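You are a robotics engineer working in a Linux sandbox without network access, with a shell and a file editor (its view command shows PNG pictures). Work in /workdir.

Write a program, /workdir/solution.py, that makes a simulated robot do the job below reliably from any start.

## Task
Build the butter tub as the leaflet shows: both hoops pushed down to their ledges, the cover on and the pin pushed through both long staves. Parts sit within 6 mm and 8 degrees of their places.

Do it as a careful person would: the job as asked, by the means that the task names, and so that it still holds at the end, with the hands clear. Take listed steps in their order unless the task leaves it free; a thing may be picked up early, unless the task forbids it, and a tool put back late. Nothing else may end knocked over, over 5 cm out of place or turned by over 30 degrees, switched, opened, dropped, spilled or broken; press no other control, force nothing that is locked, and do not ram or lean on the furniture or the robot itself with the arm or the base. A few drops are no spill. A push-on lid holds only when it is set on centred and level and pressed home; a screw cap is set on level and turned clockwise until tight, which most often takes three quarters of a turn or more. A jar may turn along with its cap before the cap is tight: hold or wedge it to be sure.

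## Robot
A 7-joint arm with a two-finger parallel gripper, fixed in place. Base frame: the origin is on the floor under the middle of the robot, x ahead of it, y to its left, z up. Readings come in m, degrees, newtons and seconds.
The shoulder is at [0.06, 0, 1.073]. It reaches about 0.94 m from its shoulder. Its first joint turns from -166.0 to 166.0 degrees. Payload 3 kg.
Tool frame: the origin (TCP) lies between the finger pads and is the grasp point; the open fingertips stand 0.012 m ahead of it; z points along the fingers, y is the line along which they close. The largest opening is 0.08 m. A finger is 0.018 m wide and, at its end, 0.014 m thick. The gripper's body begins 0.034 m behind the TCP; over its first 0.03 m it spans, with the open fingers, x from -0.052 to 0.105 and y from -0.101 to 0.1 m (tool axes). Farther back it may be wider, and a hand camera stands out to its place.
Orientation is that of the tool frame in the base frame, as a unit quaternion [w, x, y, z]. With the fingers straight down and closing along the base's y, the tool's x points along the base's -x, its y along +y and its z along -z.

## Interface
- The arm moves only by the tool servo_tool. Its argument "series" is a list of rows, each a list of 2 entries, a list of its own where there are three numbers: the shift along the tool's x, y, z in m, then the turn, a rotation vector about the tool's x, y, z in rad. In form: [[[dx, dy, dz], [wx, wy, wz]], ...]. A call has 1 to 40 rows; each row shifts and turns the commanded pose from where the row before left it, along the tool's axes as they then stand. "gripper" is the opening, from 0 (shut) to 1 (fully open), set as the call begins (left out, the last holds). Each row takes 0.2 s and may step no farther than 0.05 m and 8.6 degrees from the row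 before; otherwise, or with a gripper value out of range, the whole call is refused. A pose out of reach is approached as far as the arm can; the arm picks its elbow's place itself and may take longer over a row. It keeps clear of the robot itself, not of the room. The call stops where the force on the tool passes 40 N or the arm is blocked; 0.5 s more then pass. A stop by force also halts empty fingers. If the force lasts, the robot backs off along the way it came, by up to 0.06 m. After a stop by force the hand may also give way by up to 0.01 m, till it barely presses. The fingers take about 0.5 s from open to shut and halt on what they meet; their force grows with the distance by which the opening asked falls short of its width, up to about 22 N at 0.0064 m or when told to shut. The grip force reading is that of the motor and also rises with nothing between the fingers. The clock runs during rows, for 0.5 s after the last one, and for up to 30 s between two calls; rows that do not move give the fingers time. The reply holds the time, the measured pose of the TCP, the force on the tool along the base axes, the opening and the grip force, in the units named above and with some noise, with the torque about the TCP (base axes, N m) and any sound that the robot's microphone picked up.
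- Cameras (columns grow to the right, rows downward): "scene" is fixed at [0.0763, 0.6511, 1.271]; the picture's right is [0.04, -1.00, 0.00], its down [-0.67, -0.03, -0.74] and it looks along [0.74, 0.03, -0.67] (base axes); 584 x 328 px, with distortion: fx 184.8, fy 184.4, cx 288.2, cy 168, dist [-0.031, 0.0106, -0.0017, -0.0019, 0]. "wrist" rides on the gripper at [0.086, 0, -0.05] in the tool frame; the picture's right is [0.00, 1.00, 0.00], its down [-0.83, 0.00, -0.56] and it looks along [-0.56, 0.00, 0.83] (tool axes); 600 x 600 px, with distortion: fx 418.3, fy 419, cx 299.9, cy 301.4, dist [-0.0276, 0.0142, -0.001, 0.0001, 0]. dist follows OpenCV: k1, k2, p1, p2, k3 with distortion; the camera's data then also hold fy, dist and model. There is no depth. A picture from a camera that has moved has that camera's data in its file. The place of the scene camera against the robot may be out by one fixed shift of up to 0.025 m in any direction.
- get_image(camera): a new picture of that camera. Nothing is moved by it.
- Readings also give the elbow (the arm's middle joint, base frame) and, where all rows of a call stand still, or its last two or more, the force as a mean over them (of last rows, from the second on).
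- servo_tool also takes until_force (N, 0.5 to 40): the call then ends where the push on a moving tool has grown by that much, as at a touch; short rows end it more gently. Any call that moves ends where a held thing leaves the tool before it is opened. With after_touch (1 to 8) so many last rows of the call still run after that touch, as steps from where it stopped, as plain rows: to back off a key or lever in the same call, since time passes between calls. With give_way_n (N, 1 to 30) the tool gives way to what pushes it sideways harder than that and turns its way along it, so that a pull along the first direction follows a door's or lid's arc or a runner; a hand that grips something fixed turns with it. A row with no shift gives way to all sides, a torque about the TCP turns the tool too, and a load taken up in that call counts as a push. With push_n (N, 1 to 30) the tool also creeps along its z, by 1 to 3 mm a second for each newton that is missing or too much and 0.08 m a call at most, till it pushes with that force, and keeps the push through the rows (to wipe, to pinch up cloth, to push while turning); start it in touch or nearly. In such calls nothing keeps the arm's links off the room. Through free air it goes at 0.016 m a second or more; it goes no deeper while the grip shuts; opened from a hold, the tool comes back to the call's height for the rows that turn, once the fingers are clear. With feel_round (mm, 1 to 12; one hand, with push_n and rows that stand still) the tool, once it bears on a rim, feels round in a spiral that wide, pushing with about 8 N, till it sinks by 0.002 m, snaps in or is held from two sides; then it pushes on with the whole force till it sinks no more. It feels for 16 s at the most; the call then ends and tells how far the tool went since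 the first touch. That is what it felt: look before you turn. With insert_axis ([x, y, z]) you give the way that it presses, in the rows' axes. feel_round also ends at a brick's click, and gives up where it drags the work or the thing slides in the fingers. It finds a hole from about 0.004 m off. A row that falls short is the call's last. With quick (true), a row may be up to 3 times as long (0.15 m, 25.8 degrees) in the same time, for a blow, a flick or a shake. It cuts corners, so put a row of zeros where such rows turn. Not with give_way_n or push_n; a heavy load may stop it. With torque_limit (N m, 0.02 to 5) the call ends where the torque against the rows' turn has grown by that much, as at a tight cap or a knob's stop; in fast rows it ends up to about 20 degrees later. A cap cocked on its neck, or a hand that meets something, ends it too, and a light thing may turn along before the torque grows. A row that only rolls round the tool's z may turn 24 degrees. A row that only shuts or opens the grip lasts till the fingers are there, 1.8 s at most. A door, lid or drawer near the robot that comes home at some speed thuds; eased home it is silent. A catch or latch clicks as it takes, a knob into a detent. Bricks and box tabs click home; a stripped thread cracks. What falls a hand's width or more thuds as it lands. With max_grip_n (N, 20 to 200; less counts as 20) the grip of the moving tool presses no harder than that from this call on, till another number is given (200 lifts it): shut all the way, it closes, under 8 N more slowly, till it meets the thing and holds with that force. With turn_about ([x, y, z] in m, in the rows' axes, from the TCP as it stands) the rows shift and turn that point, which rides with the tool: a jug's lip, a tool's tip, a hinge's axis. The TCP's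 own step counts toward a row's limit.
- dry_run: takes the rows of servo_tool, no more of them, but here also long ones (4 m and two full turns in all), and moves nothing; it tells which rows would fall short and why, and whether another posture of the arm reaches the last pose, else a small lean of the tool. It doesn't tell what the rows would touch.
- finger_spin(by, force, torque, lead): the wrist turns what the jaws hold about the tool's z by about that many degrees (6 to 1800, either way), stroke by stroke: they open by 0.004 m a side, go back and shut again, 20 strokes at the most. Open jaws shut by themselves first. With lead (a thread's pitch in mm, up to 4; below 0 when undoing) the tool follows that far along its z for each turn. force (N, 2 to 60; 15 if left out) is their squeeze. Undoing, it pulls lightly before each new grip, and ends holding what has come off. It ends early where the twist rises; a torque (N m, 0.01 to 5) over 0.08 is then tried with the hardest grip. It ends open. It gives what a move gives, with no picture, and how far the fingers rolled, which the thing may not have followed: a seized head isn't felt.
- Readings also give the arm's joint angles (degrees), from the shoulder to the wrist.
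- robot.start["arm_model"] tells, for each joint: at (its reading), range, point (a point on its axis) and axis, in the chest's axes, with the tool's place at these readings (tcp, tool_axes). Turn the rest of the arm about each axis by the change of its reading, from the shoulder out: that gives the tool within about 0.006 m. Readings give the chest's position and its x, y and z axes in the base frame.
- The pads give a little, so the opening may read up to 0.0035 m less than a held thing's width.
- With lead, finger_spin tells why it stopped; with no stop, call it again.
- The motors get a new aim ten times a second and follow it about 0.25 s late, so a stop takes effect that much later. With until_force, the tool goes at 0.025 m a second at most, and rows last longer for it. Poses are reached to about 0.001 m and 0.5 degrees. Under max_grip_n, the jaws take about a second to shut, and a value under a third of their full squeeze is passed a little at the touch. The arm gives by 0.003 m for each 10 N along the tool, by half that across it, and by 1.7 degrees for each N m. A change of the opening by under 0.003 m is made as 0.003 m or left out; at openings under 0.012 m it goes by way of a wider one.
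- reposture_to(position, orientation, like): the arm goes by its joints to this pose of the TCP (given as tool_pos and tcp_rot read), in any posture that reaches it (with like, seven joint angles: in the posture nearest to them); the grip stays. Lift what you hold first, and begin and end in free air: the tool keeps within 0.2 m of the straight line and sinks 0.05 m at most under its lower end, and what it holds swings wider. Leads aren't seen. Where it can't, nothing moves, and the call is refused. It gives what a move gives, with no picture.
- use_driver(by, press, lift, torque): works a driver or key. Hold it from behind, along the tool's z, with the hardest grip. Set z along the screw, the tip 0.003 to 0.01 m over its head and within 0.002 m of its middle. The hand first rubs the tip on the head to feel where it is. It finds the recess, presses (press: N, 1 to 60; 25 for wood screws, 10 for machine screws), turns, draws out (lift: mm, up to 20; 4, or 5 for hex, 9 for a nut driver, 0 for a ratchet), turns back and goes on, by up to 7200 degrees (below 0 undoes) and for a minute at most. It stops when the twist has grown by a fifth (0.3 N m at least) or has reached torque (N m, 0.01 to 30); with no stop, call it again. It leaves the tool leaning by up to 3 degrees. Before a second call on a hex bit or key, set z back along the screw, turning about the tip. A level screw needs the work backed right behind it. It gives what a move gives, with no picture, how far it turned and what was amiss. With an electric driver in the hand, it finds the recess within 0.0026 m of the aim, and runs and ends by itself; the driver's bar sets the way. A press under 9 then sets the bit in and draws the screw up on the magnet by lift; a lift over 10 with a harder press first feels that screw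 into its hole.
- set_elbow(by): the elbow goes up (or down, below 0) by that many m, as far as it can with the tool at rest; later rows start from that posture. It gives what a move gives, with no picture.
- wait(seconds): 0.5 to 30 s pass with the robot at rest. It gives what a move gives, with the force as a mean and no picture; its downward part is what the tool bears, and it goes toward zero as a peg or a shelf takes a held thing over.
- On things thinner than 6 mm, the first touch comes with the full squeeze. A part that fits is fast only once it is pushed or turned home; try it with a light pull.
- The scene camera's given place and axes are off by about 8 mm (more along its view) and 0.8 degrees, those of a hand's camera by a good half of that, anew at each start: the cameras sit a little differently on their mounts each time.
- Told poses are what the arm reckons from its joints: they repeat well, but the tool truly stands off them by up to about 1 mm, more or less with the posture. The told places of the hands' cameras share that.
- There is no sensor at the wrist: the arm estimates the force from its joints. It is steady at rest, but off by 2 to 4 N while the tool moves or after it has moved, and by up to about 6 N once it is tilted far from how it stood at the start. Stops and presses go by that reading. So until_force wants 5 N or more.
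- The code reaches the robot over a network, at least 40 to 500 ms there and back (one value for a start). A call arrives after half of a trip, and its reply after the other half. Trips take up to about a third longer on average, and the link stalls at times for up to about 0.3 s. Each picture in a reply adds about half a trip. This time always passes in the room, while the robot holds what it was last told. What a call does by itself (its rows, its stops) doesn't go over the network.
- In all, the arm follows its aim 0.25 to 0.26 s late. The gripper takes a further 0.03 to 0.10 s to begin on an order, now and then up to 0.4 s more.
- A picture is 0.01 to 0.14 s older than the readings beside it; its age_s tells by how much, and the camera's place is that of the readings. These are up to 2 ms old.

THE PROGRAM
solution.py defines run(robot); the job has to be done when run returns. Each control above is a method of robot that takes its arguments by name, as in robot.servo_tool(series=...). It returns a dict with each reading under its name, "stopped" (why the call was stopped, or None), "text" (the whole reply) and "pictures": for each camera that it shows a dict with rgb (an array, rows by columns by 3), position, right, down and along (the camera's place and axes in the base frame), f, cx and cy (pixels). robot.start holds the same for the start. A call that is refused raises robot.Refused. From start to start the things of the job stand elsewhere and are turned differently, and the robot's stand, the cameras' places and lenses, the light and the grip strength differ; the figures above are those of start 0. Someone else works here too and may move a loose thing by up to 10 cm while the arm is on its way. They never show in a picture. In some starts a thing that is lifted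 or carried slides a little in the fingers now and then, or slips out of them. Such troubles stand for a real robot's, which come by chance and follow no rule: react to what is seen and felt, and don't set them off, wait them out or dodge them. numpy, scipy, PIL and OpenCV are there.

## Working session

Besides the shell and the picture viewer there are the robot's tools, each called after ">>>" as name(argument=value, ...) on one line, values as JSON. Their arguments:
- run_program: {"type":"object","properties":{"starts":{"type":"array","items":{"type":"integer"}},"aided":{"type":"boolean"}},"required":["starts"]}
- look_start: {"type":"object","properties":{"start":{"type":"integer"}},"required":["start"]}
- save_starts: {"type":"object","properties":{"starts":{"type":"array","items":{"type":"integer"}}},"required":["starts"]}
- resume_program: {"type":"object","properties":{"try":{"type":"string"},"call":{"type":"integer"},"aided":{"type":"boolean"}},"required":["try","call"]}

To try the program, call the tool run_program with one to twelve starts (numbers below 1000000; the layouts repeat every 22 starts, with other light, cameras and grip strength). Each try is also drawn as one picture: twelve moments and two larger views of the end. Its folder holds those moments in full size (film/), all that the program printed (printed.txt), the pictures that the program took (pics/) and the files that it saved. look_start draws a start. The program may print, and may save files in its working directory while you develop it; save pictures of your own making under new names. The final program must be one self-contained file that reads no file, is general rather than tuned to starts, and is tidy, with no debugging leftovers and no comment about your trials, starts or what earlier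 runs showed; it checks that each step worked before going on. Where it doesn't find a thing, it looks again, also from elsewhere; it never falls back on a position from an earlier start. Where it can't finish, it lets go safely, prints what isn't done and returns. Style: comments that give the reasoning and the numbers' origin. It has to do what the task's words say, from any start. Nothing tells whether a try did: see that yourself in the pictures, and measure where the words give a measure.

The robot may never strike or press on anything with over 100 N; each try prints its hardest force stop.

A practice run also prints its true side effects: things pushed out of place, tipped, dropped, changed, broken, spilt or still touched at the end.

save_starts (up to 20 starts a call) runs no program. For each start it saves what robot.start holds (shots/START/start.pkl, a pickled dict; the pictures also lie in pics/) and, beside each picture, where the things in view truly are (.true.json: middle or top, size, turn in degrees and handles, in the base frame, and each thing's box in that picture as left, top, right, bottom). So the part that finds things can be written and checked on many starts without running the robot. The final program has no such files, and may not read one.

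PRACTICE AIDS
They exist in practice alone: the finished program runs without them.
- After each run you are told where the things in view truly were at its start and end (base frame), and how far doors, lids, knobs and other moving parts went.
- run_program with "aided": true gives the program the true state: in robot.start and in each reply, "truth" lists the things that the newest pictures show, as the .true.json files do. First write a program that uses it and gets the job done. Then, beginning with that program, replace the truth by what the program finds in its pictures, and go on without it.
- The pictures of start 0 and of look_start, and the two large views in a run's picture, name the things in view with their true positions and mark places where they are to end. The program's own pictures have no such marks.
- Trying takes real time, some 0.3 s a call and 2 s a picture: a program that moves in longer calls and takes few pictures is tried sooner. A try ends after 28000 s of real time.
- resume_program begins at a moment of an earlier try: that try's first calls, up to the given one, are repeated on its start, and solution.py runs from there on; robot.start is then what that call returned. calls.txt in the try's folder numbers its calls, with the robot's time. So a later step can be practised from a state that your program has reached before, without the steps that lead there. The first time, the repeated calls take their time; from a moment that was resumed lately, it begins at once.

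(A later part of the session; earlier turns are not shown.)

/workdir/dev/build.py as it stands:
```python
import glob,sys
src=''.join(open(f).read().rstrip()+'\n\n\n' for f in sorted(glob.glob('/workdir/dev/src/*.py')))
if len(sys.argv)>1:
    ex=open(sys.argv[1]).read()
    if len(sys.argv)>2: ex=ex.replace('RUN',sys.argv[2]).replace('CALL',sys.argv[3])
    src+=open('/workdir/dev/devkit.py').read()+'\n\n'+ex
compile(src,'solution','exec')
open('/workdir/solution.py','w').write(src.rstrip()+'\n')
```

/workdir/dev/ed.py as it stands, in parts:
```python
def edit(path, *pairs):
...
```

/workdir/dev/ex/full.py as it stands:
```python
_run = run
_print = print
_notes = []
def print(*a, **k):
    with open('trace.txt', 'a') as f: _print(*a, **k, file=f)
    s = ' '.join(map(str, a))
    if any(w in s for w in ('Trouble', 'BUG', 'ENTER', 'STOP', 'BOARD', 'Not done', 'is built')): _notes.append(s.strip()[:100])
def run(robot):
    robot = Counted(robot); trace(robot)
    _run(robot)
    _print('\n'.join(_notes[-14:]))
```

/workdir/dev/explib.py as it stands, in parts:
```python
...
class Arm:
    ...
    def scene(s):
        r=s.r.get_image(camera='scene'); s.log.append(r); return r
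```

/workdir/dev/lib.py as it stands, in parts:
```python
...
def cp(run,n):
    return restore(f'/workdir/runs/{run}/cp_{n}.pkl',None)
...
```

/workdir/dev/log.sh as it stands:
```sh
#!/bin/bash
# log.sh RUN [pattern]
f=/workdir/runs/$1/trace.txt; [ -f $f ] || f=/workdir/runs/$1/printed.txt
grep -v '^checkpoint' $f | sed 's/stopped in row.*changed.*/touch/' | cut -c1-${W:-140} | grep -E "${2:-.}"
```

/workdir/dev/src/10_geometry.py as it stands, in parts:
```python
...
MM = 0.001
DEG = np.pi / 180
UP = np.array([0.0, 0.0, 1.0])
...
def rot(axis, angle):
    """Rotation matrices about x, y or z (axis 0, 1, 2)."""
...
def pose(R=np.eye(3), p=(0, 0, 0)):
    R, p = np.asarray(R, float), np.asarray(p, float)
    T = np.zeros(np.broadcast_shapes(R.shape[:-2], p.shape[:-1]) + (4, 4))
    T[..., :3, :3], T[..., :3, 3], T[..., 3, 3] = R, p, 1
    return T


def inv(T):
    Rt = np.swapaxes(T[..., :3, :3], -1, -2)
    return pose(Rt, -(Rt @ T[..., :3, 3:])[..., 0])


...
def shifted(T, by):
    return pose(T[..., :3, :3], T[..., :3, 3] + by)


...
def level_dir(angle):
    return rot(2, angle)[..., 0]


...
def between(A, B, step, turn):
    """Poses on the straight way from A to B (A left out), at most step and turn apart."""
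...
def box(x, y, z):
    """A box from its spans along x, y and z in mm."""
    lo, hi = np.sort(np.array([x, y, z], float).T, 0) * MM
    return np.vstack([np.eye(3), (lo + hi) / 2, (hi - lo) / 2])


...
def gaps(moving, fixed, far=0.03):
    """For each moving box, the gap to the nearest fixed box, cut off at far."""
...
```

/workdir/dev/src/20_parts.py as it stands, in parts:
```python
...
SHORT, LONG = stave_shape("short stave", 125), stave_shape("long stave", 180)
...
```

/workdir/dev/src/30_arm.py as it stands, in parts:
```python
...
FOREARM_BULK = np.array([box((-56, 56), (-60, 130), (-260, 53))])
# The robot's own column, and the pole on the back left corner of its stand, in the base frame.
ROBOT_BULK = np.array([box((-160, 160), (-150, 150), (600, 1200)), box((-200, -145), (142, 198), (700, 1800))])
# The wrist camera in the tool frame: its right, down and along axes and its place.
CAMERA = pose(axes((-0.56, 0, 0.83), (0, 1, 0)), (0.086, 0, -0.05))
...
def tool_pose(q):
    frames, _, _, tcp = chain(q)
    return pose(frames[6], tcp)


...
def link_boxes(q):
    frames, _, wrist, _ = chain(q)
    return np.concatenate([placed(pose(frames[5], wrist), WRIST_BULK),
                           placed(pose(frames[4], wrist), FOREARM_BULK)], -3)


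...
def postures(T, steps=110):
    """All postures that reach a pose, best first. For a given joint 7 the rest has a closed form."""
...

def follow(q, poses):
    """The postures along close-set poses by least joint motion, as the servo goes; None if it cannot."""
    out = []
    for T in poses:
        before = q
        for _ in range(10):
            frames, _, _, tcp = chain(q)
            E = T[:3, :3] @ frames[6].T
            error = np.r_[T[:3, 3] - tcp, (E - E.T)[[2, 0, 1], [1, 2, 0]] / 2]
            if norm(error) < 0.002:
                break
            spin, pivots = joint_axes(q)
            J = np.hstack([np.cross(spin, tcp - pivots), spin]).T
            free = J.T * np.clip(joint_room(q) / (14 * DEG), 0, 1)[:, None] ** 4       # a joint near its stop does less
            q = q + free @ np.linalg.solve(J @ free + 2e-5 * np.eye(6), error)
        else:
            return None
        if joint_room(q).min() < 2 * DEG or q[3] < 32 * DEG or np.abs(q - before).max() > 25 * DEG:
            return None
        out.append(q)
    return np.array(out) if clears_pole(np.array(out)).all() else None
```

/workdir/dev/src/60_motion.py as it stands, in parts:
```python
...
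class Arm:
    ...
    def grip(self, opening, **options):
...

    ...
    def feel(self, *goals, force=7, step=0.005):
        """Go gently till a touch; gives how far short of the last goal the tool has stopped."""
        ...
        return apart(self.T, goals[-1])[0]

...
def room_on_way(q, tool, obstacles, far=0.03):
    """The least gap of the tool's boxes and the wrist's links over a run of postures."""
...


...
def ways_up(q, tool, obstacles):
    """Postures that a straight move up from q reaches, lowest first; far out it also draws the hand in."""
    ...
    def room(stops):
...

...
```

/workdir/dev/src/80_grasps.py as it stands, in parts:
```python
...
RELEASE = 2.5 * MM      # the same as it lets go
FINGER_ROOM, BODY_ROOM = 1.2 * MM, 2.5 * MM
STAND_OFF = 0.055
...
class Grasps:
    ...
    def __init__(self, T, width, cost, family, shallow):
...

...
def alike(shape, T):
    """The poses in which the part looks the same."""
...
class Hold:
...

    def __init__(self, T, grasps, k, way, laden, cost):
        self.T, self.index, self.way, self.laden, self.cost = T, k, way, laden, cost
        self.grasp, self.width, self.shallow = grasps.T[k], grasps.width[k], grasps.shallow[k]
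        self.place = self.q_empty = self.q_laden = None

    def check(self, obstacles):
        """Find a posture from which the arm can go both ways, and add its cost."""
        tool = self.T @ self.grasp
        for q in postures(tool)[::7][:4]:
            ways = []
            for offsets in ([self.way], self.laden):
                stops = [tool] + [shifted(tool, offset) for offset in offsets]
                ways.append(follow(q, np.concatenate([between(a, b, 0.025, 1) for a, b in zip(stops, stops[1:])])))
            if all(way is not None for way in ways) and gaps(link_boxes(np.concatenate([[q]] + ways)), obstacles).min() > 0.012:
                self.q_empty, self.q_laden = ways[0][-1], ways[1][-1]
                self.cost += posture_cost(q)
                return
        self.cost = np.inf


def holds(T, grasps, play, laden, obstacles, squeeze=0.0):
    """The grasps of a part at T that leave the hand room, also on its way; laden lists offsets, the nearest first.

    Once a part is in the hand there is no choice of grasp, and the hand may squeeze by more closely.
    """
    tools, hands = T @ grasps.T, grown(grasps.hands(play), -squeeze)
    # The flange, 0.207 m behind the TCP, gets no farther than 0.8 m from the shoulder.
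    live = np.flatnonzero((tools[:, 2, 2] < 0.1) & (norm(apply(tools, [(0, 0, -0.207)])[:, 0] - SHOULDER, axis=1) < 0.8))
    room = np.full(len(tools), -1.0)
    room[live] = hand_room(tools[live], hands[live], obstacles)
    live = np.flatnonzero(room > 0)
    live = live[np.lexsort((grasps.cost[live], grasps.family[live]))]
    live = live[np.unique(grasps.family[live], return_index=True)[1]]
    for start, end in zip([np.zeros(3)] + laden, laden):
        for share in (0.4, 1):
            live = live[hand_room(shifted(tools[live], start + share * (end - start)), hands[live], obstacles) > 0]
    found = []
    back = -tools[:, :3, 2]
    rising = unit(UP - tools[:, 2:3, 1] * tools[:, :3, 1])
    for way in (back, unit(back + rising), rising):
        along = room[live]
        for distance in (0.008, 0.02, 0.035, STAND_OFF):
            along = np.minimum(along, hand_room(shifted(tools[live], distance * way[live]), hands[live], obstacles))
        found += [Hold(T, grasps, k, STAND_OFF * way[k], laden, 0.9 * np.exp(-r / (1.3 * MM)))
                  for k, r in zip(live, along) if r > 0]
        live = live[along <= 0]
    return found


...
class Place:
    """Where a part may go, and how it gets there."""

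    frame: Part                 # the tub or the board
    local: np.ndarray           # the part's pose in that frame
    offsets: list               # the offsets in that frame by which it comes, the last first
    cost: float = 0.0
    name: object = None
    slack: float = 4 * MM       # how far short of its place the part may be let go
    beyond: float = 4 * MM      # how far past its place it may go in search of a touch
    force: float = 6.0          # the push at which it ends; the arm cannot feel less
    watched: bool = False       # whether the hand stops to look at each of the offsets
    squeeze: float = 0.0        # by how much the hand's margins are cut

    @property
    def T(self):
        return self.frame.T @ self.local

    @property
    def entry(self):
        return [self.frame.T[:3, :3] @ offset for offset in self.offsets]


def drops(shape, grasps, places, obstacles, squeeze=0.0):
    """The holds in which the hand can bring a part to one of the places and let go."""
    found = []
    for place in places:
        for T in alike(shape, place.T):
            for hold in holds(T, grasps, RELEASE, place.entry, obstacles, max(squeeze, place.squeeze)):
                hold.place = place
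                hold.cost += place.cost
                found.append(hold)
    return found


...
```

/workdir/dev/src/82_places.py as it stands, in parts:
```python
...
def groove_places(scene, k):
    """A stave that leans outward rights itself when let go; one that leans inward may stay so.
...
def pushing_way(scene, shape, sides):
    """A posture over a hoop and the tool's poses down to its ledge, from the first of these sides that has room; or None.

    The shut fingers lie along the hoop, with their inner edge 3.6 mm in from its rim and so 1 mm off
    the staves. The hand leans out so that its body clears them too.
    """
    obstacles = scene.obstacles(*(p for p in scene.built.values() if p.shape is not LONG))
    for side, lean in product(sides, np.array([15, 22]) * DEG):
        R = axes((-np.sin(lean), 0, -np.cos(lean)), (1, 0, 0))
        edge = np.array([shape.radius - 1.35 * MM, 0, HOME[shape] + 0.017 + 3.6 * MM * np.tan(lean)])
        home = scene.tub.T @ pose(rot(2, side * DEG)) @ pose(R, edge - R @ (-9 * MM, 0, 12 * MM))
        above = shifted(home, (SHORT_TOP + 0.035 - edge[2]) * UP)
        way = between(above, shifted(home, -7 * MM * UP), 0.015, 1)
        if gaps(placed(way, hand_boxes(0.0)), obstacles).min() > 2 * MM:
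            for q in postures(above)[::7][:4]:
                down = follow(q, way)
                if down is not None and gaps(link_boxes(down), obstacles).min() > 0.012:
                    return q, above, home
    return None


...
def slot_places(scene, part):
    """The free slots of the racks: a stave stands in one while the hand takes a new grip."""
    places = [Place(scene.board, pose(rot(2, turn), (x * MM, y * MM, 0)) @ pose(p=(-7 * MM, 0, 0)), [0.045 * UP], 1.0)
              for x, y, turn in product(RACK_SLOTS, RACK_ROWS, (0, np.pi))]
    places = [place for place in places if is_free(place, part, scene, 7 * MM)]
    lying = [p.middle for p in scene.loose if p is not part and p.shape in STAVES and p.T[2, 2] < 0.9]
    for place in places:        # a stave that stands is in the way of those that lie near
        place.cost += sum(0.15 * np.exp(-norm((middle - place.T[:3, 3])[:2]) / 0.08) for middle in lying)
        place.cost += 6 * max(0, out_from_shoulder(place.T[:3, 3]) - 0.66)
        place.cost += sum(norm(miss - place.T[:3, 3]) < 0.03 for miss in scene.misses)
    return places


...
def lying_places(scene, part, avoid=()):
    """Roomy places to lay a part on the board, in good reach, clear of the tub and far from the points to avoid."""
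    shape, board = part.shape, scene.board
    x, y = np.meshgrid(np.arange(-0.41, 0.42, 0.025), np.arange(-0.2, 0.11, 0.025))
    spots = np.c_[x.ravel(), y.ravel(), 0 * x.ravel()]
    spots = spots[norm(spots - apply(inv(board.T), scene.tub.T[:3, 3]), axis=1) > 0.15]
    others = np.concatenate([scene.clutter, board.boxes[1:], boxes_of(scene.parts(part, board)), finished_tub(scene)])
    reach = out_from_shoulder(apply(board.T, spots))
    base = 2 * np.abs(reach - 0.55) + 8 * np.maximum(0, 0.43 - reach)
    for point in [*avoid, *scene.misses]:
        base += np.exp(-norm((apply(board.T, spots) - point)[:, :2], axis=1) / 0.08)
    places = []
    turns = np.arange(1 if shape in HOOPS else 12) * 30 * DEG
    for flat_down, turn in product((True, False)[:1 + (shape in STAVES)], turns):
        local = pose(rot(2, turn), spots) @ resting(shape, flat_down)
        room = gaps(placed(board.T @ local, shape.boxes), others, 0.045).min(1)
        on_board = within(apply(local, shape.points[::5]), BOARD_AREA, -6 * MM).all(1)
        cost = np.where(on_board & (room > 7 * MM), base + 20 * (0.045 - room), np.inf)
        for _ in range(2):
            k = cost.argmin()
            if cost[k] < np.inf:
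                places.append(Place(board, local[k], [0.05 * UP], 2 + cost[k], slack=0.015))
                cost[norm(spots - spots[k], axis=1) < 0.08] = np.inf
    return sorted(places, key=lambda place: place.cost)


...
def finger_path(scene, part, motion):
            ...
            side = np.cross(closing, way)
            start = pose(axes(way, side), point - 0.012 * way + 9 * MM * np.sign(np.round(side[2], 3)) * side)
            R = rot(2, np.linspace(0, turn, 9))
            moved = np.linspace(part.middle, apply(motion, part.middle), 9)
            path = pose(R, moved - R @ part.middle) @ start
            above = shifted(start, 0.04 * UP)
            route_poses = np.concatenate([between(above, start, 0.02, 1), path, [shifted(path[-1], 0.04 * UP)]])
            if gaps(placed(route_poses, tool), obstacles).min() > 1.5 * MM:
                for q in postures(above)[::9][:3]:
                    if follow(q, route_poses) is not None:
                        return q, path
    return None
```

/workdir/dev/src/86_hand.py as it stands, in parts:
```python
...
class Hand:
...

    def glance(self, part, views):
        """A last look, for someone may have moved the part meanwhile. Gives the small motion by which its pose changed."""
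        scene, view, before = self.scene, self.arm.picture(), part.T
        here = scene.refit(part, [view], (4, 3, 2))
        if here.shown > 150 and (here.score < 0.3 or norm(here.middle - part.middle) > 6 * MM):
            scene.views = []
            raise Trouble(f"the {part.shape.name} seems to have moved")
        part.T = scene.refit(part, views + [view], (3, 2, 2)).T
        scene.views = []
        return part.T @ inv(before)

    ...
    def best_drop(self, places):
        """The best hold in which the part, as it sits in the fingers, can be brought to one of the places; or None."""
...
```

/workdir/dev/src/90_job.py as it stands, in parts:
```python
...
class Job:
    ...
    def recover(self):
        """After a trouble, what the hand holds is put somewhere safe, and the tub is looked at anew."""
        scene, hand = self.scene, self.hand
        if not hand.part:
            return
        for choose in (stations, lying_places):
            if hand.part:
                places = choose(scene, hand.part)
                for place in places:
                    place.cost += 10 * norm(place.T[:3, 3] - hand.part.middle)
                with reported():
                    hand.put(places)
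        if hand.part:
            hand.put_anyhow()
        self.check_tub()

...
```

```bash
cd /workdir/dev; cat > e1.py <<'EOF'
from ed import edit
edit('src/30_arm.py',
('''# The robot's own column, and the pole on the back left corner of its stand, in the base frame.
ROBOT_BULK = np.array([box((-160, 160), (-150, 150), (600, 1200)), box((-200, -145), (142, 198), (700, 1800))])
''','''# The robot's own column, the pole on the back left corner of its stand, and that stand, in the base frame.
ROBOT_BULK = np.array([box((-160, 150), (-95, 95), (700, 1200)), box((-200, -145), (142, 198), (700, 1800)),
                       box((-160, 160), (-150, 150), (600, 760))])
'''),
('''def follow(q, poses):''','''def few_postures(T):
    """Up to four of the better postures for a pose, which differ well from one another."""
    q = postures(T)
    return q[::min(7, len(q) // 4 + 1)][:4]


def follow(q, poses):'''))
edit('src/80_grasps.py',
('''    def __init__(self, T, grasps, k, way, laden, cost):
        self.T, self.index, self.way, self.laden, self.cost = T, k, way, laden, cost
''','''    def __init__(self, T, grasps, k, way, laden, cost, squeeze):
        self.T, self.index, self.way, self.laden, self.cost = T, k, way, laden, cost
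        self.link_room = LINK_ROOM - 2 * squeeze
'''),
('for q in postures(tool)[::7][:4]:','for q in few_postures(tool):'),
('''            if all(way is not None for way in ways) and gaps(link_boxes(np.concatenate([[q]] + ways)), obstacles).min() > 0.012:
''','''            if any(way is None for way in ways):
                continue
            if gaps(link_boxes(np.concatenate([[q]] + ways)), obstacles).min() > self.link_room:
'''),
('FINGER_ROOM, BODY_ROOM = 1.2 * MM, 2.5 * MM','FINGER_ROOM, BODY_ROOM, LINK_ROOM = 1.2 * MM, 2.5 * MM, 12 * MM'),
('laden, 0.9 * np.exp(-r / (1.3 * MM)))','laden, 0.9 * np.exp(-r / (1.3 * MM)), squeeze)'),
('''    squeeze: float = 0.0        # by how much the hand's margins are cut
''','''    squeeze: float = 0.0        # by how much the hand's margins are cut
    lying: bool = False         # whether the part may as well be let go a little higher
'''),
('''        for T in alike(shape, place.T):
            for hold in holds(T, grasps, RELEASE''','''        for T in alike(shape, shifted(place.T, place.lying * squeeze * UP)):
            for hold in holds(T, grasps, RELEASE'''))
edit('src/82_places.py',
('''            for q in postures(above)[::7][:4]:
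                down = follow(q, way)
                if down is not None and gaps(link_boxes(down), obstacles).min() > 0.012:''','''            for q in few_postures(above):
                down = follow(q, way)
                if down is not None and gaps(link_boxes(down), obstacles).min() > LINK_ROOM:'''),
('for q in postures(above)[::9][:3]:','for q in few_postures(above):'),
('2 + cost[k], slack=0.015))','2 + cost[k], slack=0.015, lying=True))'),
('''    """The free slots of the racks: a stave stands in one while the hand takes a new grip."""
    places = [Place(scene.board, pose(rot(2, turn), (x * MM, y * MM, 0)) @ pose(p=(-7 * MM, 0, 0)), [0.045 * UP], 1.0)
''','''    """The free slots of the racks: a stave stands in one while the hand takes a new grip.

    It is hardly pressed down there, since that would squeeze it out of a shallow grip.
    """
    places = [Place(scene.board, pose(rot(2, turn), (x * MM, y * MM, 0)) @ pose(p=(-7 * MM, 0, 0)), [0.045 * UP], 1.0, beyond=MM)
'''))
edit('src/86_hand.py',
('''    def glance(self, part, views):''','''    def back_out(self):
        """If the hand stands so tightly that no way up is clear, it feels its way to where there is the most room."""
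        arm, tool, obstacles = self.arm, self.boxes, self.scene.obstacles(self.part)
        if room_on_way(arm.q, tool, obstacles) > 0.02 or len(ways_up(arm.q, tool, obstacles)) > 1:
            return
        steps = [rise * UP + 0.06 * level_dir(a * DEG) for rise in (0.02, 0.1) for a in range(0, 360, 45)] + [0.1 * UP]
        ways = [follow(arm.q, between(arm.T, shifted(arm.T, step), 0.02, 1)) for step in steps]
        merits = [-np.inf if way is None else room_on_way(way[-1], tool, obstacles) + 3 * room_on_way(way, tool, obstacles)
                  for way in ways]
        arm.feel(shifted(arm.T, steps[np.argmax(merits)]), force=8)

    def glance(self, part, views):'''))
edit('src/90_job.py',
('''        if not hand.part:
            return
        for choose''','''        hand.back_out()
        if not hand.part:
            return
        for choose'''))
EOF
python e1.py; python t4.py | sed -n 7,16p
cat > t5.py <<'EOF'
from lib import *
run='034_start0'
Q={c:(np.array(q)*DEG,g) for c,q,g in map(json.loads,open(f'/workdir/runs/{run}/q.txt'))}
job=cp(run,775); sc=job.scene; arm=job.arm; hand=job.hand
st=[p for p in sc.loose if p.shape is SHORT][0]
arm.q,arm.opening=Q[788]; arm.T=arm.aim=tool_pose(arm.q)
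hand.part=st; hand.width=.008; hand.grip=inv(shifted(arm.T,-0.06*st.T[:3,2]))@st.T
st.T=arm.T@hand.grip
obstacles=sc.obstacles(st)
print(room_on_way(arm.q,hand.boxes,obstacles,0.05), len(ways_up(arm.q,hand.boxes,obstacles)))
h=hand.best_drop(groove_places(sc,8)); print(h and h.cost)
EOF
python t5.py
```

```text
1 1 1.166669923628514 True
1 1 1.1053880461950962 True
20 2 1.166669923628514 True
20 2 1.1053880461950962 True
48 0 None None
48 24 2.07105108913216 True
0.0415116552058021 6
tool [0.3282 0.5294 0.7959] [ 0.7528 -0.6581  0.0083] [-0.0046  0.0074  1.    ] 13
[ 91.  70. -11.  72. -54. 106. -37.] [True, True] [0.0032 0.001 ]
[115.  83. -48.  75. -21.  91. -53.] [True, True] [ 0.002  -0.0169]
0.03337097360390553 6
0.4197236936000232
```

```bash
cd /workdir/dev && python build.py ex/full.py
```

```text
(no output)
```

>>> run_program(starts=[0,7,8,9,10,11], aided=true)

```text
start 0: the program ran to its end; ended at 1965 s after 1252 calls; force stops 0; side effects: none; picture: runs/035_start0/film.png
truly, at the start (base frame, m): long stave middle [0.381, 0.594, 0.734], turned 12.0 degrees; short stave middle [0.177, 0.463, 0.731], turned -53.0 degrees; short stave middle [0.421, 0.486, 0.754], turned -147.0 degrees; short stave middle [0.349, 0.367, 0.753], turned -148.0 degrees; short stave middle [0.483, 0.135, 0.746], turned 120.0 degrees; long stave middle [0.245, 0.66, 0.727], turned -30.0 degrees; short stave middle [0.477, 0.227, 0.736], turned 48.0 degrees; short stave middle [0.402, 0.523, 0.792], turned -112.0 degrees; short stave middle [0.457, 0.205, 0.753], turned 139.0 degrees; short stave middle [0.5, 0.316, 0.792], turned -115.0 degrees; light hoop middle [0.735, 0.149, 0.738], turned -45.0 degrees; dark hoop middle [0.756, -0.138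, 0.738], turned -125.0 degrees; tub cover middle [0.897, 0.043, 0.746], turned -67.0 degrees; locking pin middle [0.575, 0.455, 0.733], turned -128.0 degrees; stave board middle [0.559, 0.219, 0.736], turned -45.0 degrees; tub bottom middle [0.594, 0.255, 0.744], turned -45.0 degrees
truly, at the end (base frame, m): long stave middle [0.548, 0.299, 0.825], turned 136.0 degrees; short stave middle [0.602, 0.195, 0.797], turned -81.0 degrees; short stave middle [0.649, 0.284, 0.797], turned 27.0 degrees; short stave middle [0.622, 0.311, 0.797], turned 63.0 degrees; short stave middle [0.564, 0.2, 0.797], turned -118.0 degrees; long stave middle [0.638, 0.212, 0.825], turned -45.0 degrees; short stave middle [0.538, 0.227, 0.797], turned -154.0 degrees; short stave middle [0.654, 0.247, 0.797], turned -9.0 degrees; short stave middle [0.532, 0.265, 0.797], turned 171.0 degrees; short stave middle [0.583, 0.316, 0.797], turned 99.0 degrees; light hoop middle [0.703, 0.02, 0.738], turned -15.0 degrees; dark hoop middle [0.764, 0.155, 0.738], turned -172.0 degrees; tub cover middle [0.897, 0.043, 0.746], turned -67.0 degrees; locking pin middle [0.576, 0.455, 0.733], turned -128.0 degrees; stave board middle [0.559, 0.219, 0.736], turned -45.0 degrees
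[804 t1347 c85] Trouble: the light hoop seems to have moved
[810 t1356 c85] Trouble: seen closely, the light hoop cannot be taken as planned
[960 t1576 c92] Trouble: no light hoop can be taken
[1029 t1666 c96] Trouble: no light hoop can be taken
[1106 t1765 c100] Trouble: no light hoop can be taken
[1179 t1866 c103] Trouble: no light hoop can be taken
[1252 t1964 c107] Trouble: no light hoop can be taken
Not done: putting the light hoop on, pushing the light hoop down, putting the dark hoop on, pushing

start 7: the program ran to its end; ended at 1614 s after 1207 calls; force stops 0; side effects: none; picture: runs/035_start7/film.png
truly, at the start (base frame, m): long stave middle [0.232, 0.793, 0.733], turned -30.0 degrees; short stave middle [0.361, 0.587, 0.758], turned -135.0 degrees; short stave middle [0.171, 0.704, 0.736], turned 20.0 degrees; short stave middle [0.441, 0.536, 0.736], turned -11.0 degrees; short stave middle [0.24, 0.559, 0.792], turned -45.0 degrees; long stave middle [0.255, 0.721, 0.766], turned -135.0 degrees; short stave middle [0.456, 0.737, 0.727], turned 155.0 degrees; short stave middle [0.395, 0.705, 0.736], turned -77.0 degrees; short stave middle [0.163, 0.636, 0.792], turned -45.0 degrees; short stave middle [0.224, 0.646, 0.751], turned -126.0 degrees; light hoop middle [0.665, 0.361, 0.738], turned -45.0 degrees; dark hoop middle [0.719, 0.07, 0.738], turned 30.0 degrees; tub cover middle [0.82, 0.253, 0.746], turned 40.0 degrees; locking pin middle [0.501, 0.287, 0.738], turned 118.0 degrees
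truly, at the end (base frame, m): long stave middle [0.481, 0.511, 0.825], turned 135.0 degrees; short stave middle [0.552, 0.522, 0.797], turned 63.0 degrees; short stave middle [0.532, 0.406, 0.797], turned -81.0 degrees; short stave middle [0.579, 0.494, 0.797], turned 27.0 degrees; short stave middle [0.515, 0.528, 0.797], turned 98.0 degrees; long stave middle [0.568, 0.423, 0.825], turned -45.0 degrees; short stave middle [0.456, 0.737, 0.727], turned 155.0 degrees; short stave middle [0.468, 0.44, 0.797], turned -153.0 degrees; short stave middle [0.585, 0.457, 0.797], turned -9.0 degrees; short stave middle [0.463, 0.477, 0.797], turned 171.0 degrees; light hoop middle [0.665, 0.361, 0.738], turned -45.0 degrees; dark hoop middle [0.719, 0.07, 0.738], turned 30.0 degrees; tub cover middle [0.82, 0.253, 0.746], turned 40.0 degrees; locking pin middle [0.501, 0.287, 0.738], turned 118.0 degrees; stave board middle [0.488, 0.431, 0.736], turned -45.0 degrees
[454 t686 c64] Trouble: the short stave was not where it had been seen
[753 t1103 c78] Trouble: no short stave can be taken
[828 t1189 c80] Trouble: no short stave can be taken
[902 t1275 c83] Trouble: no short stave can be taken
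[980 t1362 c86] Trouble: no short stave can be taken
[1053 t1444 c89] Trouble: no short stave can be taken
[1128 t1528 c92] Trouble: no short stave can be taken
[1207 t1614 c95] Trouble: no short stave can be taken
Not done: the staves, putting the light hoop on, pushing the light hoop down, putting the dark hoop

start 8: the program ran to its end; ended at 1831 s after 1160 calls; force stops 0; side effects: none; picture: runs/035_start8/film.png
truly, at the start (base frame, m): long stave middle [0.015, 0.602, 0.725], turned 102.0 degrees; short stave middle [0.27, 0.421, 0.792], turned -68.0 degrees; short stave middle [0.362, 0.245, 0.736], turned -112.0 degrees; short stave middle [0.124, 0.704, 0.782], turned -172.0 degrees; short stave middle [0.026, 0.595, 0.738], turned -78.0 degrees; long stave middle [0.186, 0.569, 0.759], turned 151.0 degrees; short stave middle [0.204, 0.47, 0.736], turned 81.0 degrees; short stave middle [0.274, 0.329, 0.736], turned 144.0 degrees; short stave middle [0.365, 0.38, 0.765], turned -25.0 degrees; short stave middle [0.389, 0.497, 0.736], turned -146.0 degrees; light hoop middle [0.559, 0.255, 0.738], turned -45.0 degrees; dark hoop middle [0.519, 0.034, 0.738], turned 53.0 degrees; tub cover middle [0.754, 0.112, 0.746], turned 2.0 degrees; locking pin middle [0.433, 0.131, 0.737], turned 65.0 degrees; tub bottom middle [0.417, 0.361, 0.744], turned -45.0 degrees; stave board middle [0.382, 0.325, 0.736], turned -45.0 degrees
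truly, at the end (base frame, m): long stave middle [0.377, 0.406, 0.825], turned 134.0 degrees; short stave middle [0.363, 0.334, 0.797], turned -154.0 degrees; short stave middle [0.358, 0.373, 0.797], turned 169.0 degrees; short stave middle [0.427, 0.3, 0.798], turned -82.0 degrees; long stave middle [0.461, 0.317, 0.825], turned -45.0 degrees; short stave middle [0.389, 0.307, 0.798], turned -118.0 degrees; short stave middle [0.411, 0.422, 0.797], turned 98.0 degrees; light hoop middle [0.419, 0.362, 0.797], turned 89.0 degrees; dark hoop middle [0.419, 0.362, 0.84], turned 83.0 degrees; tub cover middle [0.419, 0.361, 0.869], turned -45.0 degrees; locking pin middle [0.422, 0.357, 0.892], turned -47.0 degrees; tub bottom middle [0.419, 0.361, 0.744], turned -45.0 degrees; stave board middle [0.382, 0.325, 0.736], turned -45.0 degrees; butter tub leaflet middle [0.717, 0.443, 0.853], turned -45.0 degrees
[307 t478 c57] Trouble: the long stave was not where it had been seen
[369 t565 c64] Trouble: the long stave was not where it had been seen
[600 t938 c76] Trouble: held as it is, the short stave cannot be put there
[797 t1244 c87] Trouble: the short stave was not where it had been seen
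[1046 t1668 c104] ENTER FAILED
[1051 t1675 c105] ENTER FAILED
[1055 t1682 c106] ENTER FAILED
[1064 t1692 c107] ENTER FAILED
[1074 t1710 c109] ENTER FAILED
The tub is built.

start 9: the program ran to its end; ended at 1528 s after 987 calls; force stops 0; side effects: none; picture: runs/035_start9/film.png
truly, at the start (base frame, m): long stave middle [0.284, 0.334, 0.767], turned -137.0 degrees; short stave middle [0.287, 0.389, 0.792], turned 120.0 degrees; short stave middle [0.315, 0.539, 0.753], turned 45.0 degrees; short stave middle [0.166, 0.548, 0.736], turned 154.0 degrees; short stave middle [0.205, 0.382, 0.792], turned -45.0 degrees; long stave middle [0.31, 0.58, 0.82], turned 140.0 degrees; short stave middle [0.292, 0.314, 0.759], turned 69.0 degrees; short stave middle [0.419, 0.384, 0.792], turned -21.0 degrees; short stave middle [0.233, 0.628, 0.736], turned 83.0 degrees; short stave middle [0.223, 0.46, 0.792], turned 71.0 degrees; light hoop middle [0.664, 0.189, 0.738], turned -158.0 degrees; dark hoop middle [0.556, -0.006, 0.738], turned -111.0 degrees; tub cover middle [0.824, 0.009, 0.745], turned 1.0 degrees; locking pin middle [0.365, 0.186, 0.747], turned -45.0 degrees; stave board middle [0.452, 0.255, 0.736], turned -45.0 degrees; tub bottom middle [0.488, 0.29, 0.744], turned -45.0 degrees
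truly, at the end (base frame, m): long stave middle [0.446, 0.334, 0.825], turned 134.0 degrees; short stave middle [0.48, 0.351, 0.798], turned 98.0 degrees; short stave middle [0.428, 0.3, 0.798], turned 170.0 degrees; short stave middle [0.46, 0.235, 0.797], turned -117.0 degrees; short stave middle [0.517, 0.344, 0.797], turned 62.0 degrees; long stave middle [0.531, 0.246, 0.825], turned -45.0 degrees; short stave middle [0.544, 0.317, 0.797], turned 27.0 degrees; short stave middle [0.434, 0.262, 0.797], turned -153.0 degrees; light hoop middle [0.489, 0.29, 0.797], turned 80.0 degrees; dark hoop middle [0.489, 0.291, 0.84], turned 97.0 degrees; tub cover middle [0.489, 0.289, 0.869], turned -45.0 degrees; locking pin middle [0.493, 0.287, 0.892], turned -46.0 degrees; tub bottom middle [0.488, 0.29, 0.744], turned -45.0 degrees; stave board middle [0.453, 0.255, 0.736], turned -45.0 degrees; butter tub leaflet middle [0.816, 0.366, 0.853], turned -50.0 degrees
[228 t364 c72] Trouble: the long stave was not where it had been seen
The tub is built.

start 10: the program ran to its end; ended at 1517 s after 1054 calls; force stops 0; side effects: none; picture: runs/035_start10/film.png
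truly, at the start (base frame, m): long stave middle [0.227, 0.729, 0.744], turned 146.0 degrees; short stave middle [0.124, 0.68, 0.726], turned 59.0 degrees; short stave middle [0.343, 0.491, 0.736], turned 174.0 degrees; short stave middle [0.201, 0.554, 0.759], turned -160.0 degrees; short stave middle [0.443, 0.366, 0.761], turned -159.0 degrees; long stave middle [0.3, 0.746, 0.734], turned -34.0 degrees; short stave middle [0.302, 0.398, 0.759], turned 129.0 degrees; short stave middle [0.178, 0.591, 0.78], turned 50.0 degrees; short stave middle [0.143, 0.552, 0.793], turned -42.0 degrees; short stave middle [0.389, 0.654, 0.736], turned 81.0 degrees; light hoop middle [0.665, 0.29, 0.738], turned -45.0 degrees; dark hoop middle [0.718, -0.005, 0.738], turned 43.0 degrees; tub cover middle [0.765, 0.183, 0.746], turned 128.0 degrees; locking pin middle [0.523, 0.192, 0.738], turned -42.0 degrees; stave board middle [0.488, 0.361, 0.736], turned -45.0 degrees; tub bottom middle [0.523, 0.396, 0.744], turned -45.0 degrees
truly, at the end (base frame, m): long stave middle [0.566, 0.353, 0.825], turned -45.0 degrees; short stave middle [0.495, 0.342, 0.797], turned -117.0 degrees; short stave middle [0.463, 0.407, 0.797], turned 171.0 degrees; long stave middle [0.48, 0.44, 0.825], turned 135.0 degrees; short stave middle [0.514, 0.457, 0.797], turned 98.0 degrees; short stave middle [0.468, 0.369, 0.797], turned -153.0 degrees; light hoop middle [0.523, 0.397, 0.797], turned -75.0 degrees; dark hoop middle [0.522, 0.398, 0.84], turned 57.0 degrees; tub cover middle [0.522, 0.397, 0.869], turned 135.0 degrees; locking pin middle [0.526, 0.392, 0.892], turned -46.0 degrees; tub bottom middle [0.524, 0.396, 0.744], turned -45.0 degrees; stave board middle [0.488,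 0.361, 0.736], turned -45.0 degrees
The tub is built.

start 11: the program ran to its end; ended at 1418 s after 988 calls; force stops 0; side effects: none; picture: runs/035_start11/film.png
truly, at the start (base frame, m): long stave middle [0.264, 0.619, 0.761], turned 45.0 degrees; short stave middle [0.304, 0.544, 0.759], turned 41.0 degrees; short stave middle [0.334, 0.363, 0.792], turned -63.0 degrees; short stave middle [0.354, 0.419, 0.736], turned -66.0 degrees; short stave middle [0.438, 0.535, 0.736], turned -35.0 degrees; long stave middle [0.106, 0.733, 0.727], turned -26.0 degrees; short stave middle [0.269, 0.758, 0.735], turned 73.0 degrees; short stave middle [0.377, 0.652, 0.733], turned 45.0 degrees; short stave middle [0.184, 0.632, 0.756], turned 135.0 degrees; short stave middle [0.167, 0.576, 0.737], turned 141.0 degrees; light hoop middle [0.544, 0.174, 0.738], turned 52.0 degrees; dark hoop middle [0.669, -0.051, 0.737], turned 6.0 degrees; tub cover middle [0.791, 0.133, 0.746], turned 46.0 degrees; locking pin middle [0.365, 0.257, 0.747], turned -45.0 degrees; stave board middle [0.452, 0.325, 0.736], turned -45.0 degrees; tub bottom middle [0.488, 0.361, 0.744], turned -45.0 degrees
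truly, at the end (base frame, m): long stave middle [0.53, 0.317, 0.825], turned -45.0 degrees; short stave middle [0.476, 0.421, 0.797], turned 99.0 degrees; short stave middle [0.496, 0.299, 0.797], turned -81.0 degrees; short stave middle [0.426, 0.369, 0.797], turned 171.0 degrees; long stave middle [0.442, 0.404, 0.825], turned 135.0 degrees; short stave middle [0.458, 0.305, 0.797], turned -117.0 degrees; short stave middle [0.431, 0.332, 0.797], turned -153.0 degrees; short stave middle [0.514, 0.415, 0.797], turned 64.0 degrees; light hoop middle [0.486, 0.361, 0.798], turned 144.0 degrees; dark hoop middle [0.485, 0.361, 0.841], turned 21.0 degrees; tub cover middle [0.485, 0.362, 0.869], turned -45.0 degrees; locking pin middle [0.489, 0.355, 0.892], turned -45.0 degrees; tub bottom middle [0.486, 0.36, 0.744], turned -45.0 degrees; stave board middle [0.452, 0.326, 0.736], turned -45.0 degrees; butter tub leaflet middle [0.779, 0.494, 0.853], turned -50.0 degrees
BOARD moved [-2.8  1.5 -0. ] [-0.   0.   0.1]
BOARD moved [ 3.  -1.6  0. ] [ 0.  0. -0.]
BOARD moved [ 1.9 -0.5  0. ] [-0.   0.   0.2]
BOARD moved [-2.6 -0.3 -0. ] [ 0.  -0.  -0.1]
[855 t1255 c71] ENTER FAILED
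[859 t1260 c71] ENTER FAILED
[866 t1267 c72] ENTER FAILED
[870 t1272 c72] ENTER FAILED
BOARD moved [-1.4  1.9 -0. ] [-0.   0.   0.1]
[953 t1379 c75] ENTER FAILED
The tub is built.
```

```bash
cd /workdir/dev; W=190 ./log.sh 035_start0 | sed -n '/^\[7[0-9][0-9].*MOVE light/,$p' | head -90
```

```text
[792 t1327 c85] MOVE light hoop (191,-150,9) up [-0.   -0.01  1.  ] -> light hoop (-1,-0,133) c0.3
   update light hoop True s0.65 2 [ 0.3  0.3 -0.3] [-0.1 -0.1  0. ]
  take w5 at [69.  0. 21.] way [ 0.  0. -1.] down -1.00 
[804 t1347 c85] Trouble: the light hoop seems to have moved
[804 t1347 c85] MOVE light hoop (191,-150,9) up [ 0.   -0.01  1.  ] -> light hoop (-1,-0,133) c0.3
   update light hoop True s0.45 2 [  1.    0.4 -28.8] [ 1.1 -0.  -0. ]
[810 t1356 c85] Trouble: seen closely, the light hoop cannot be taken as planned
[810 t1356 c86] MOVE dark hoop (392,-163,9) up [ 0. -0.  1.] -> None (190,50,9) c3.0
   update dark hoop True s0.65 2 [ 0.3  0.3 -0.1] [-0.2 -0.   0. ]
  take w5 at [66.  0. 21.] way [ 0.  0. -1.] down -1.00 
   glance [ 0.2 -0.   0.2]
   held s0.81   [828 t1382 c86] in hand gap 4.0 True [0.5 0.6 0.4] [ 0.1  0.  -0. ]
   held s0.57   [832 t1388 c86] in hand gap 4.0 True [0.1 0.2 0.2] [-0.1  0.1  0. ]
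   feel short 4.4 F [-1.   0.3  0.8] touch
[835 t1397 c87] MOVE dark hoop (190,51,9) up [-0. -0.  1.] -> None (365,-150,8) c3.2
   update dark hoop True s0.63 2 [-0.1  0.1 -0.4] [ 0.3 -0.3 -0. ]
  take w5 at [66.  0. 21.] way [ 0.  0. -1.] down -1.00 
   glance [-0.  -0.  -0.1]
   held s0.59   [857 t1425 c88] in hand gap 3.6 True [ 0.1  0.6 -0. ] [-0.3  0.1  0. ]
   held s0.66   [861 t1430 c88] in hand gap 3.6 True [ 0.1  0.2 -0. ] [ 0.1 -0.1 -0. ]
   feel short 5.1 F [-0.5 -0.6  1. ] touch
[864 t1439 c88] MOVE dark hoop (365,-150,10) up [-0.01  0.    1.  ] -> None (190,50,9) c3.0
   update dark hoop True s0.66 2 [-1.3  0.5  7.5] [ 3.3  6.  -0. ]
  take w5 at [66.  0. 21.] way [ 0.  0. -1.] down -0.99 
   glance [-0.1 -0.3 -0.2]
   held s0.64   [881 t1464 c89] in hand gap 3.6 True [1.1 0.4 0.2] [-1.4 -0.   0. ]
   held s0.67   [885 t1470 c89] in hand gap 3.6 True [ 0.5 -0.3 -0.4] [ 0.  -0.2  0. ]
   feel short 4.0 F [-1.6  0.1  2.5] touch
   update light hoop True s0.45 2 [0. 0. 0.] [-0. -0. -0.]
   tub True s0.51 [-0.2 -0.2 -0. ] [-0. -0. -0.]
   tub True s0.54 [ 0. -0. -0.] [-0. -0. -0.]
  TUB doubt [] 0:0.73(-0.7,0.4) 1:0.53(-1.2,0.1) 2:0.70(-0.1,-0.8) 3:0.78(-0.8,-0.5) 4:0.60(-1.4,0.2) 5:0.63(-0.7,0.8) 6:0.41(-6.5,2.1) 7:0.84(-0.6,-0.1) 8:0.70(-0.7,-0.8) 9:0.66(-1.3,-0.5)
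   update light hoop True s0.56 5 [1.  6.7 3.2] [-3.7  1.3 -0. ]
   update dark hoop True s0.64 6 [-0.2 -0.3  0.4] [-0.1  0.1 -0. ]
   update cover True s0.56 6 [-0.  -0.2 -0.3] [-0.1  0.1 -0. ]
   update pin True s0.67 6 [0.2 0.3 0. ] [0.  0.1 0.7]
[960 t1576 c92] Trouble: no light hoop can be taken
   update light hoop True s0.56 2 [0. 0. 0.] [-0.  0.  0.]
   tub True s0.53 [ 0.   0.1 -0. ] [-0.  -0.  -0.1]
   tub True s0.54 [ 0. -0. -0.] [ 0. -0.  0.]
  TUB doubt [] 0:0.70(-0.8,0.5) 1:0.63(-0.8,-0.2) 2:0.68(-0.0,-0.7) 3:0.78(-0.9,-0.4) 4:0.76(-1.5,0.0) 5:0.67(-0.8,0.8) 6:0.29(-1.0,0.3) 7:0.71(-0.6,0.0) 8:0.63(-0.8,-0.4) 9:0.73(-1.5,-0.8)
   update light hoop True s0.58 6 [0.1 0.5 0.8] [-0.9  0.3  0. ]
   update dark hoop True s0.64 6 [ 0.   0.2 -0.4] [ 0.   0.1 -0. ]
   update cover True s0.56 5 [-0.1  0.2  0.6] [ 0.2  0.  -0.5]
   update pin True s0.64 6 [-0.1 -0.1  0.2] [-0.  -0.2  3. ]
[1029 t1666 c96] Trouble: no light hoop can be taken
   update light hoop True s0.58 2 [0. 0. 0.] [-0. -0. -0.]
   tub True s0.56 [ 0.1  0.2 -0. ] [-0. -0. -0.]
   tub True s0.56 [ 0. -0.  0.] [ 0. -0. -0.]
  TUB doubt [] 0:0.79(-0.8,0.5) 1:0.51(-0.9,-0.0) 2:0.73(-0.1,0.1) 3:0.69(-0.9,-0.5) 4:0.60(-1.1,0.7) 5:0.69(-0.8,0.8) 6:0.30(0.2,0.6) 7:0.67(-0.6,0.3) 8:0.54(-0.8,-0.3) 9:0.78(-1.5,-0.8)
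   update light hoop True s0.58 6 [0. 0. 0.] [-0. -0. -0.]
   update dark hoop True s0.61 6 [ 0.1 -0.1  0. ] [ 0.  -0.2  0. ]
   update cover True s0.60 5 [ 0.3 -0.1 -0.8] [ 0.  -0.1  0.6]
   update pin True s0.62 6 [ 1.9 -0.4  0.2] [-0.1 -0.5 -3.8]
[1106 t1765 c100] Trouble: no light hoop can be taken
   update light hoop True s0.51 2 [  0.   -0.  -27.9] [ 1.7 -0.1 -0. ]
   tub True s0.51 [ 0.  -0.1  0. ] [ 0.  -0.  -0.1]
   tub True s0.53 [-0. -0. -0.] [ 0. -0.  0.]
  TUB doubt [] 0:0.68(-0.9,0.5) 1:0.55(-0.9,0.8) 2:0.71(0.0,-0.0) 3:0.80(-0.8,-0.4) 4:0.62(-1.3,0.1) 5:0.69(-0.8,0.8) 6:0.39(-6.6,2.1) 7:0.73(-0.6,0.2) 8:0.62(-0.7,-0.3) 9:0.62(-1.6,-0.9)
   update light hoop True s0.40 6 [ 3.3  2.2 11.6] [1.3 1.1 0. ]
   update dark hoop True s0.66 6 [-0.1  0.1  0.4] [0.  0.1 0. ]
   update cover True s0.59 6 [ 0.1 -0.2  0.1] [-0.3  0.1  0.1]
   update pin True s0.67 6 [-1.2  0.5 -0.2] [ 0.1  0.4 -0. ]
[1179 t1866 c103] Trouble: no light hoop can be taken
   update light hoop True s0.40 2 [0. 0. 0.] [-0. -0. -0.]
   tub True s0.58 [ 0.   0.1 -0. ] [-0.  -0.   0.1]
   tub True s0.59 [-0. -0. -0.] [-0. -0.  0.]
  TUB doubt [] 0:0.76(-0.9,0.4) 1:0.52(-0.5,-0.2) 2:0.71(0.0,-0.2) 3:0.78(-0.9,-0.3) 4:0.76(-1.4,0.0) 5:0.77(-0.8,0.8) 6:0.25(-0.5,1.3) 7:0.74(-0.7,0.1) 8:0.67(-0.9,-0.4) 9:0.77(-1.5,-0.8)
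   update light hoop True s0.54 6 [ -0.5   3.4 -26.6] [ 5.9  1.2 -0. ]
   update dark hoop True s0.57 6 [-0.1 -0.  -0.6] [-0.1  0.1  0. ]
   update cover True s0.58 5 [-0.4  0.4  0.2] [ 0.4 -0.3 -0. ]
   update pin True s0.61 6 [-1.2  0.1 -0.2] [0.1 0.5 1.8]
[1252 t1964 c107] Trouble: no light hoop can be taken
GIVING UP (dev)
GIVING UP (dev)
GIVING UP (dev)
GIVING UP (dev)
GIVING UP (dev)
GIVING UP (dev)
GIVING UP (dev)
GIVING UP (dev)
GIVING UP (dev)
GIVING UP (dev)
GIVING UP (dev)
GIVING UP (dev)
GIVING UP (dev)
GIVING UP (dev)
GIVING UP (dev)
GIVING UP (dev)
GIVING UP (dev)
```

```bash
cd /workdir/dev; W=260 ./log.sh 035_start7 'MOVE|SEARCH|Trouble|BUG|CAL'
```

```text
CAL [ 5.1 -2.  -9.7] [ 0.06 -0.01 -0.89] [-0.    0.07 -0.06 -0.   -0.14  0.05 -0.01] [0.5232 0.4669 0.7281] s0.69 0.57
CAL [  4.5  -2.4 -10.1] [ 0.    0.07 -0.83] [ 0.   -0.   -0.08 -0.03 -0.15  0.09 -0.01] [0.5236 0.4669 0.7296] s0.70 0.54
[94 t108 c46] SEARCH 27 missing {} strays 1 UNSEEN [('address label', [710.0, 80.0, 66.0], 0), ('label feeder', [709.0, 107.0, 28.0], 0), ('wrapped cheese', [680.0, -155.0, 11.0], 0), ('pasta box', [700.0, -60.0, 21.0], 0)] UNTRUE []
[94 t108 c47] MOVE short stave (-107,-10,6) up [-1.    0.06 -0.07] -> None (-155,-135,62) c3.5
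[121 t176 c49] MOVE long stave (-370,-10,36) up [0.93 0.21 0.31] -> 0 (64,-0,95) c0.6
[161 t238 c51] MOVE long stave (-438,25,3) up [-0.99  0.06 -0.11] -> None (-210,-135,90) c2.8
[189 t280 c52] MOVE long stave (-210,-135,90) up [-0. -0.  1.] -> 5 (-64,0,95) c0.2
[225 t333 c53] MOVE short stave (-375,-135,63) up [0. 0. 1.] -> 1 (51,39,68) c1.5
[261 t386 c54] MOVE short stave (-265,-135,63) up [0. 0. 1.] -> 4 (-52,39,68) c1.5
[296 t439 c56] MOVE short stave (-155,-135,63) up [0. 0. 1.] -> 2 (20,61,68) c0.5
[337 t502 c58] MOVE short stave (-200,-30,28) up [ 0.93 -0.11  0.35] -> None (-155,-135,63) c1.8
[366 t548 c60] MOVE short stave (-155,-134,63) up [0. 0. 1.] -> 3 (-19,61,68) c0.5
[409 t614 c62] MOVE short stave (-338,-85,21) up [0.81 0.58 0.09] -> slide (-119,-78,7) cinf
[454 t686 c64] Trouble: the short stave was not where it had been seen
[454 t686 c65] MOVE short stave (-124,-71,7) up [1. 0. 0.] -> None (-155,-135,63) c2.7
[481 t731 c65] MOVE short stave (-155,-135,63) up [-0.  0.  1.] -> 6 (-52,-38,68) c1.7
[524 t793 c67] MOVE short stave (-417,-81,6) up [-0.99 -0.08 -0.07] -> None (-265,-135,62) c2.1
[550 t836 c68] MOVE short stave (-266,-135,63) up [ 0. -0.  1.] -> 9 (52,-39,68) c1.5
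[585 t887 c70] MOVE short stave (-259,77,7) up [-1.    0.07 -0.07] -> slide (-144,77,6) cinf
[608 t920 c72] MOVE short stave (-143,76,7) up [-1.   -0.08 -0.06] -> slide (-120,86,6) cinf
[624 t942 c73] MOVE short stave (-120,84,6) up [-0.99 -0.09 -0.07] -> None (-155,-135,63) c3.5
[644 t976 c74] MOVE short stave (-155,-135,63) up [-0. -0.  1.] -> 7 (-20,-60,68) c0.5
[753 t1103 c78] Trouble: no short stave can be taken
[828 t1189 c80] Trouble: no short stave can be taken
[902 t1275 c83] Trouble: no short stave can be taken
[980 t1362 c86] Trouble: no short stave can be taken
[1053 t1444 c89] Trouble: no short stave can be taken
[1128 t1528 c92] Trouble: no short stave can be taken
[1207 t1614 c95] Trouble: no short stave can be taken
```

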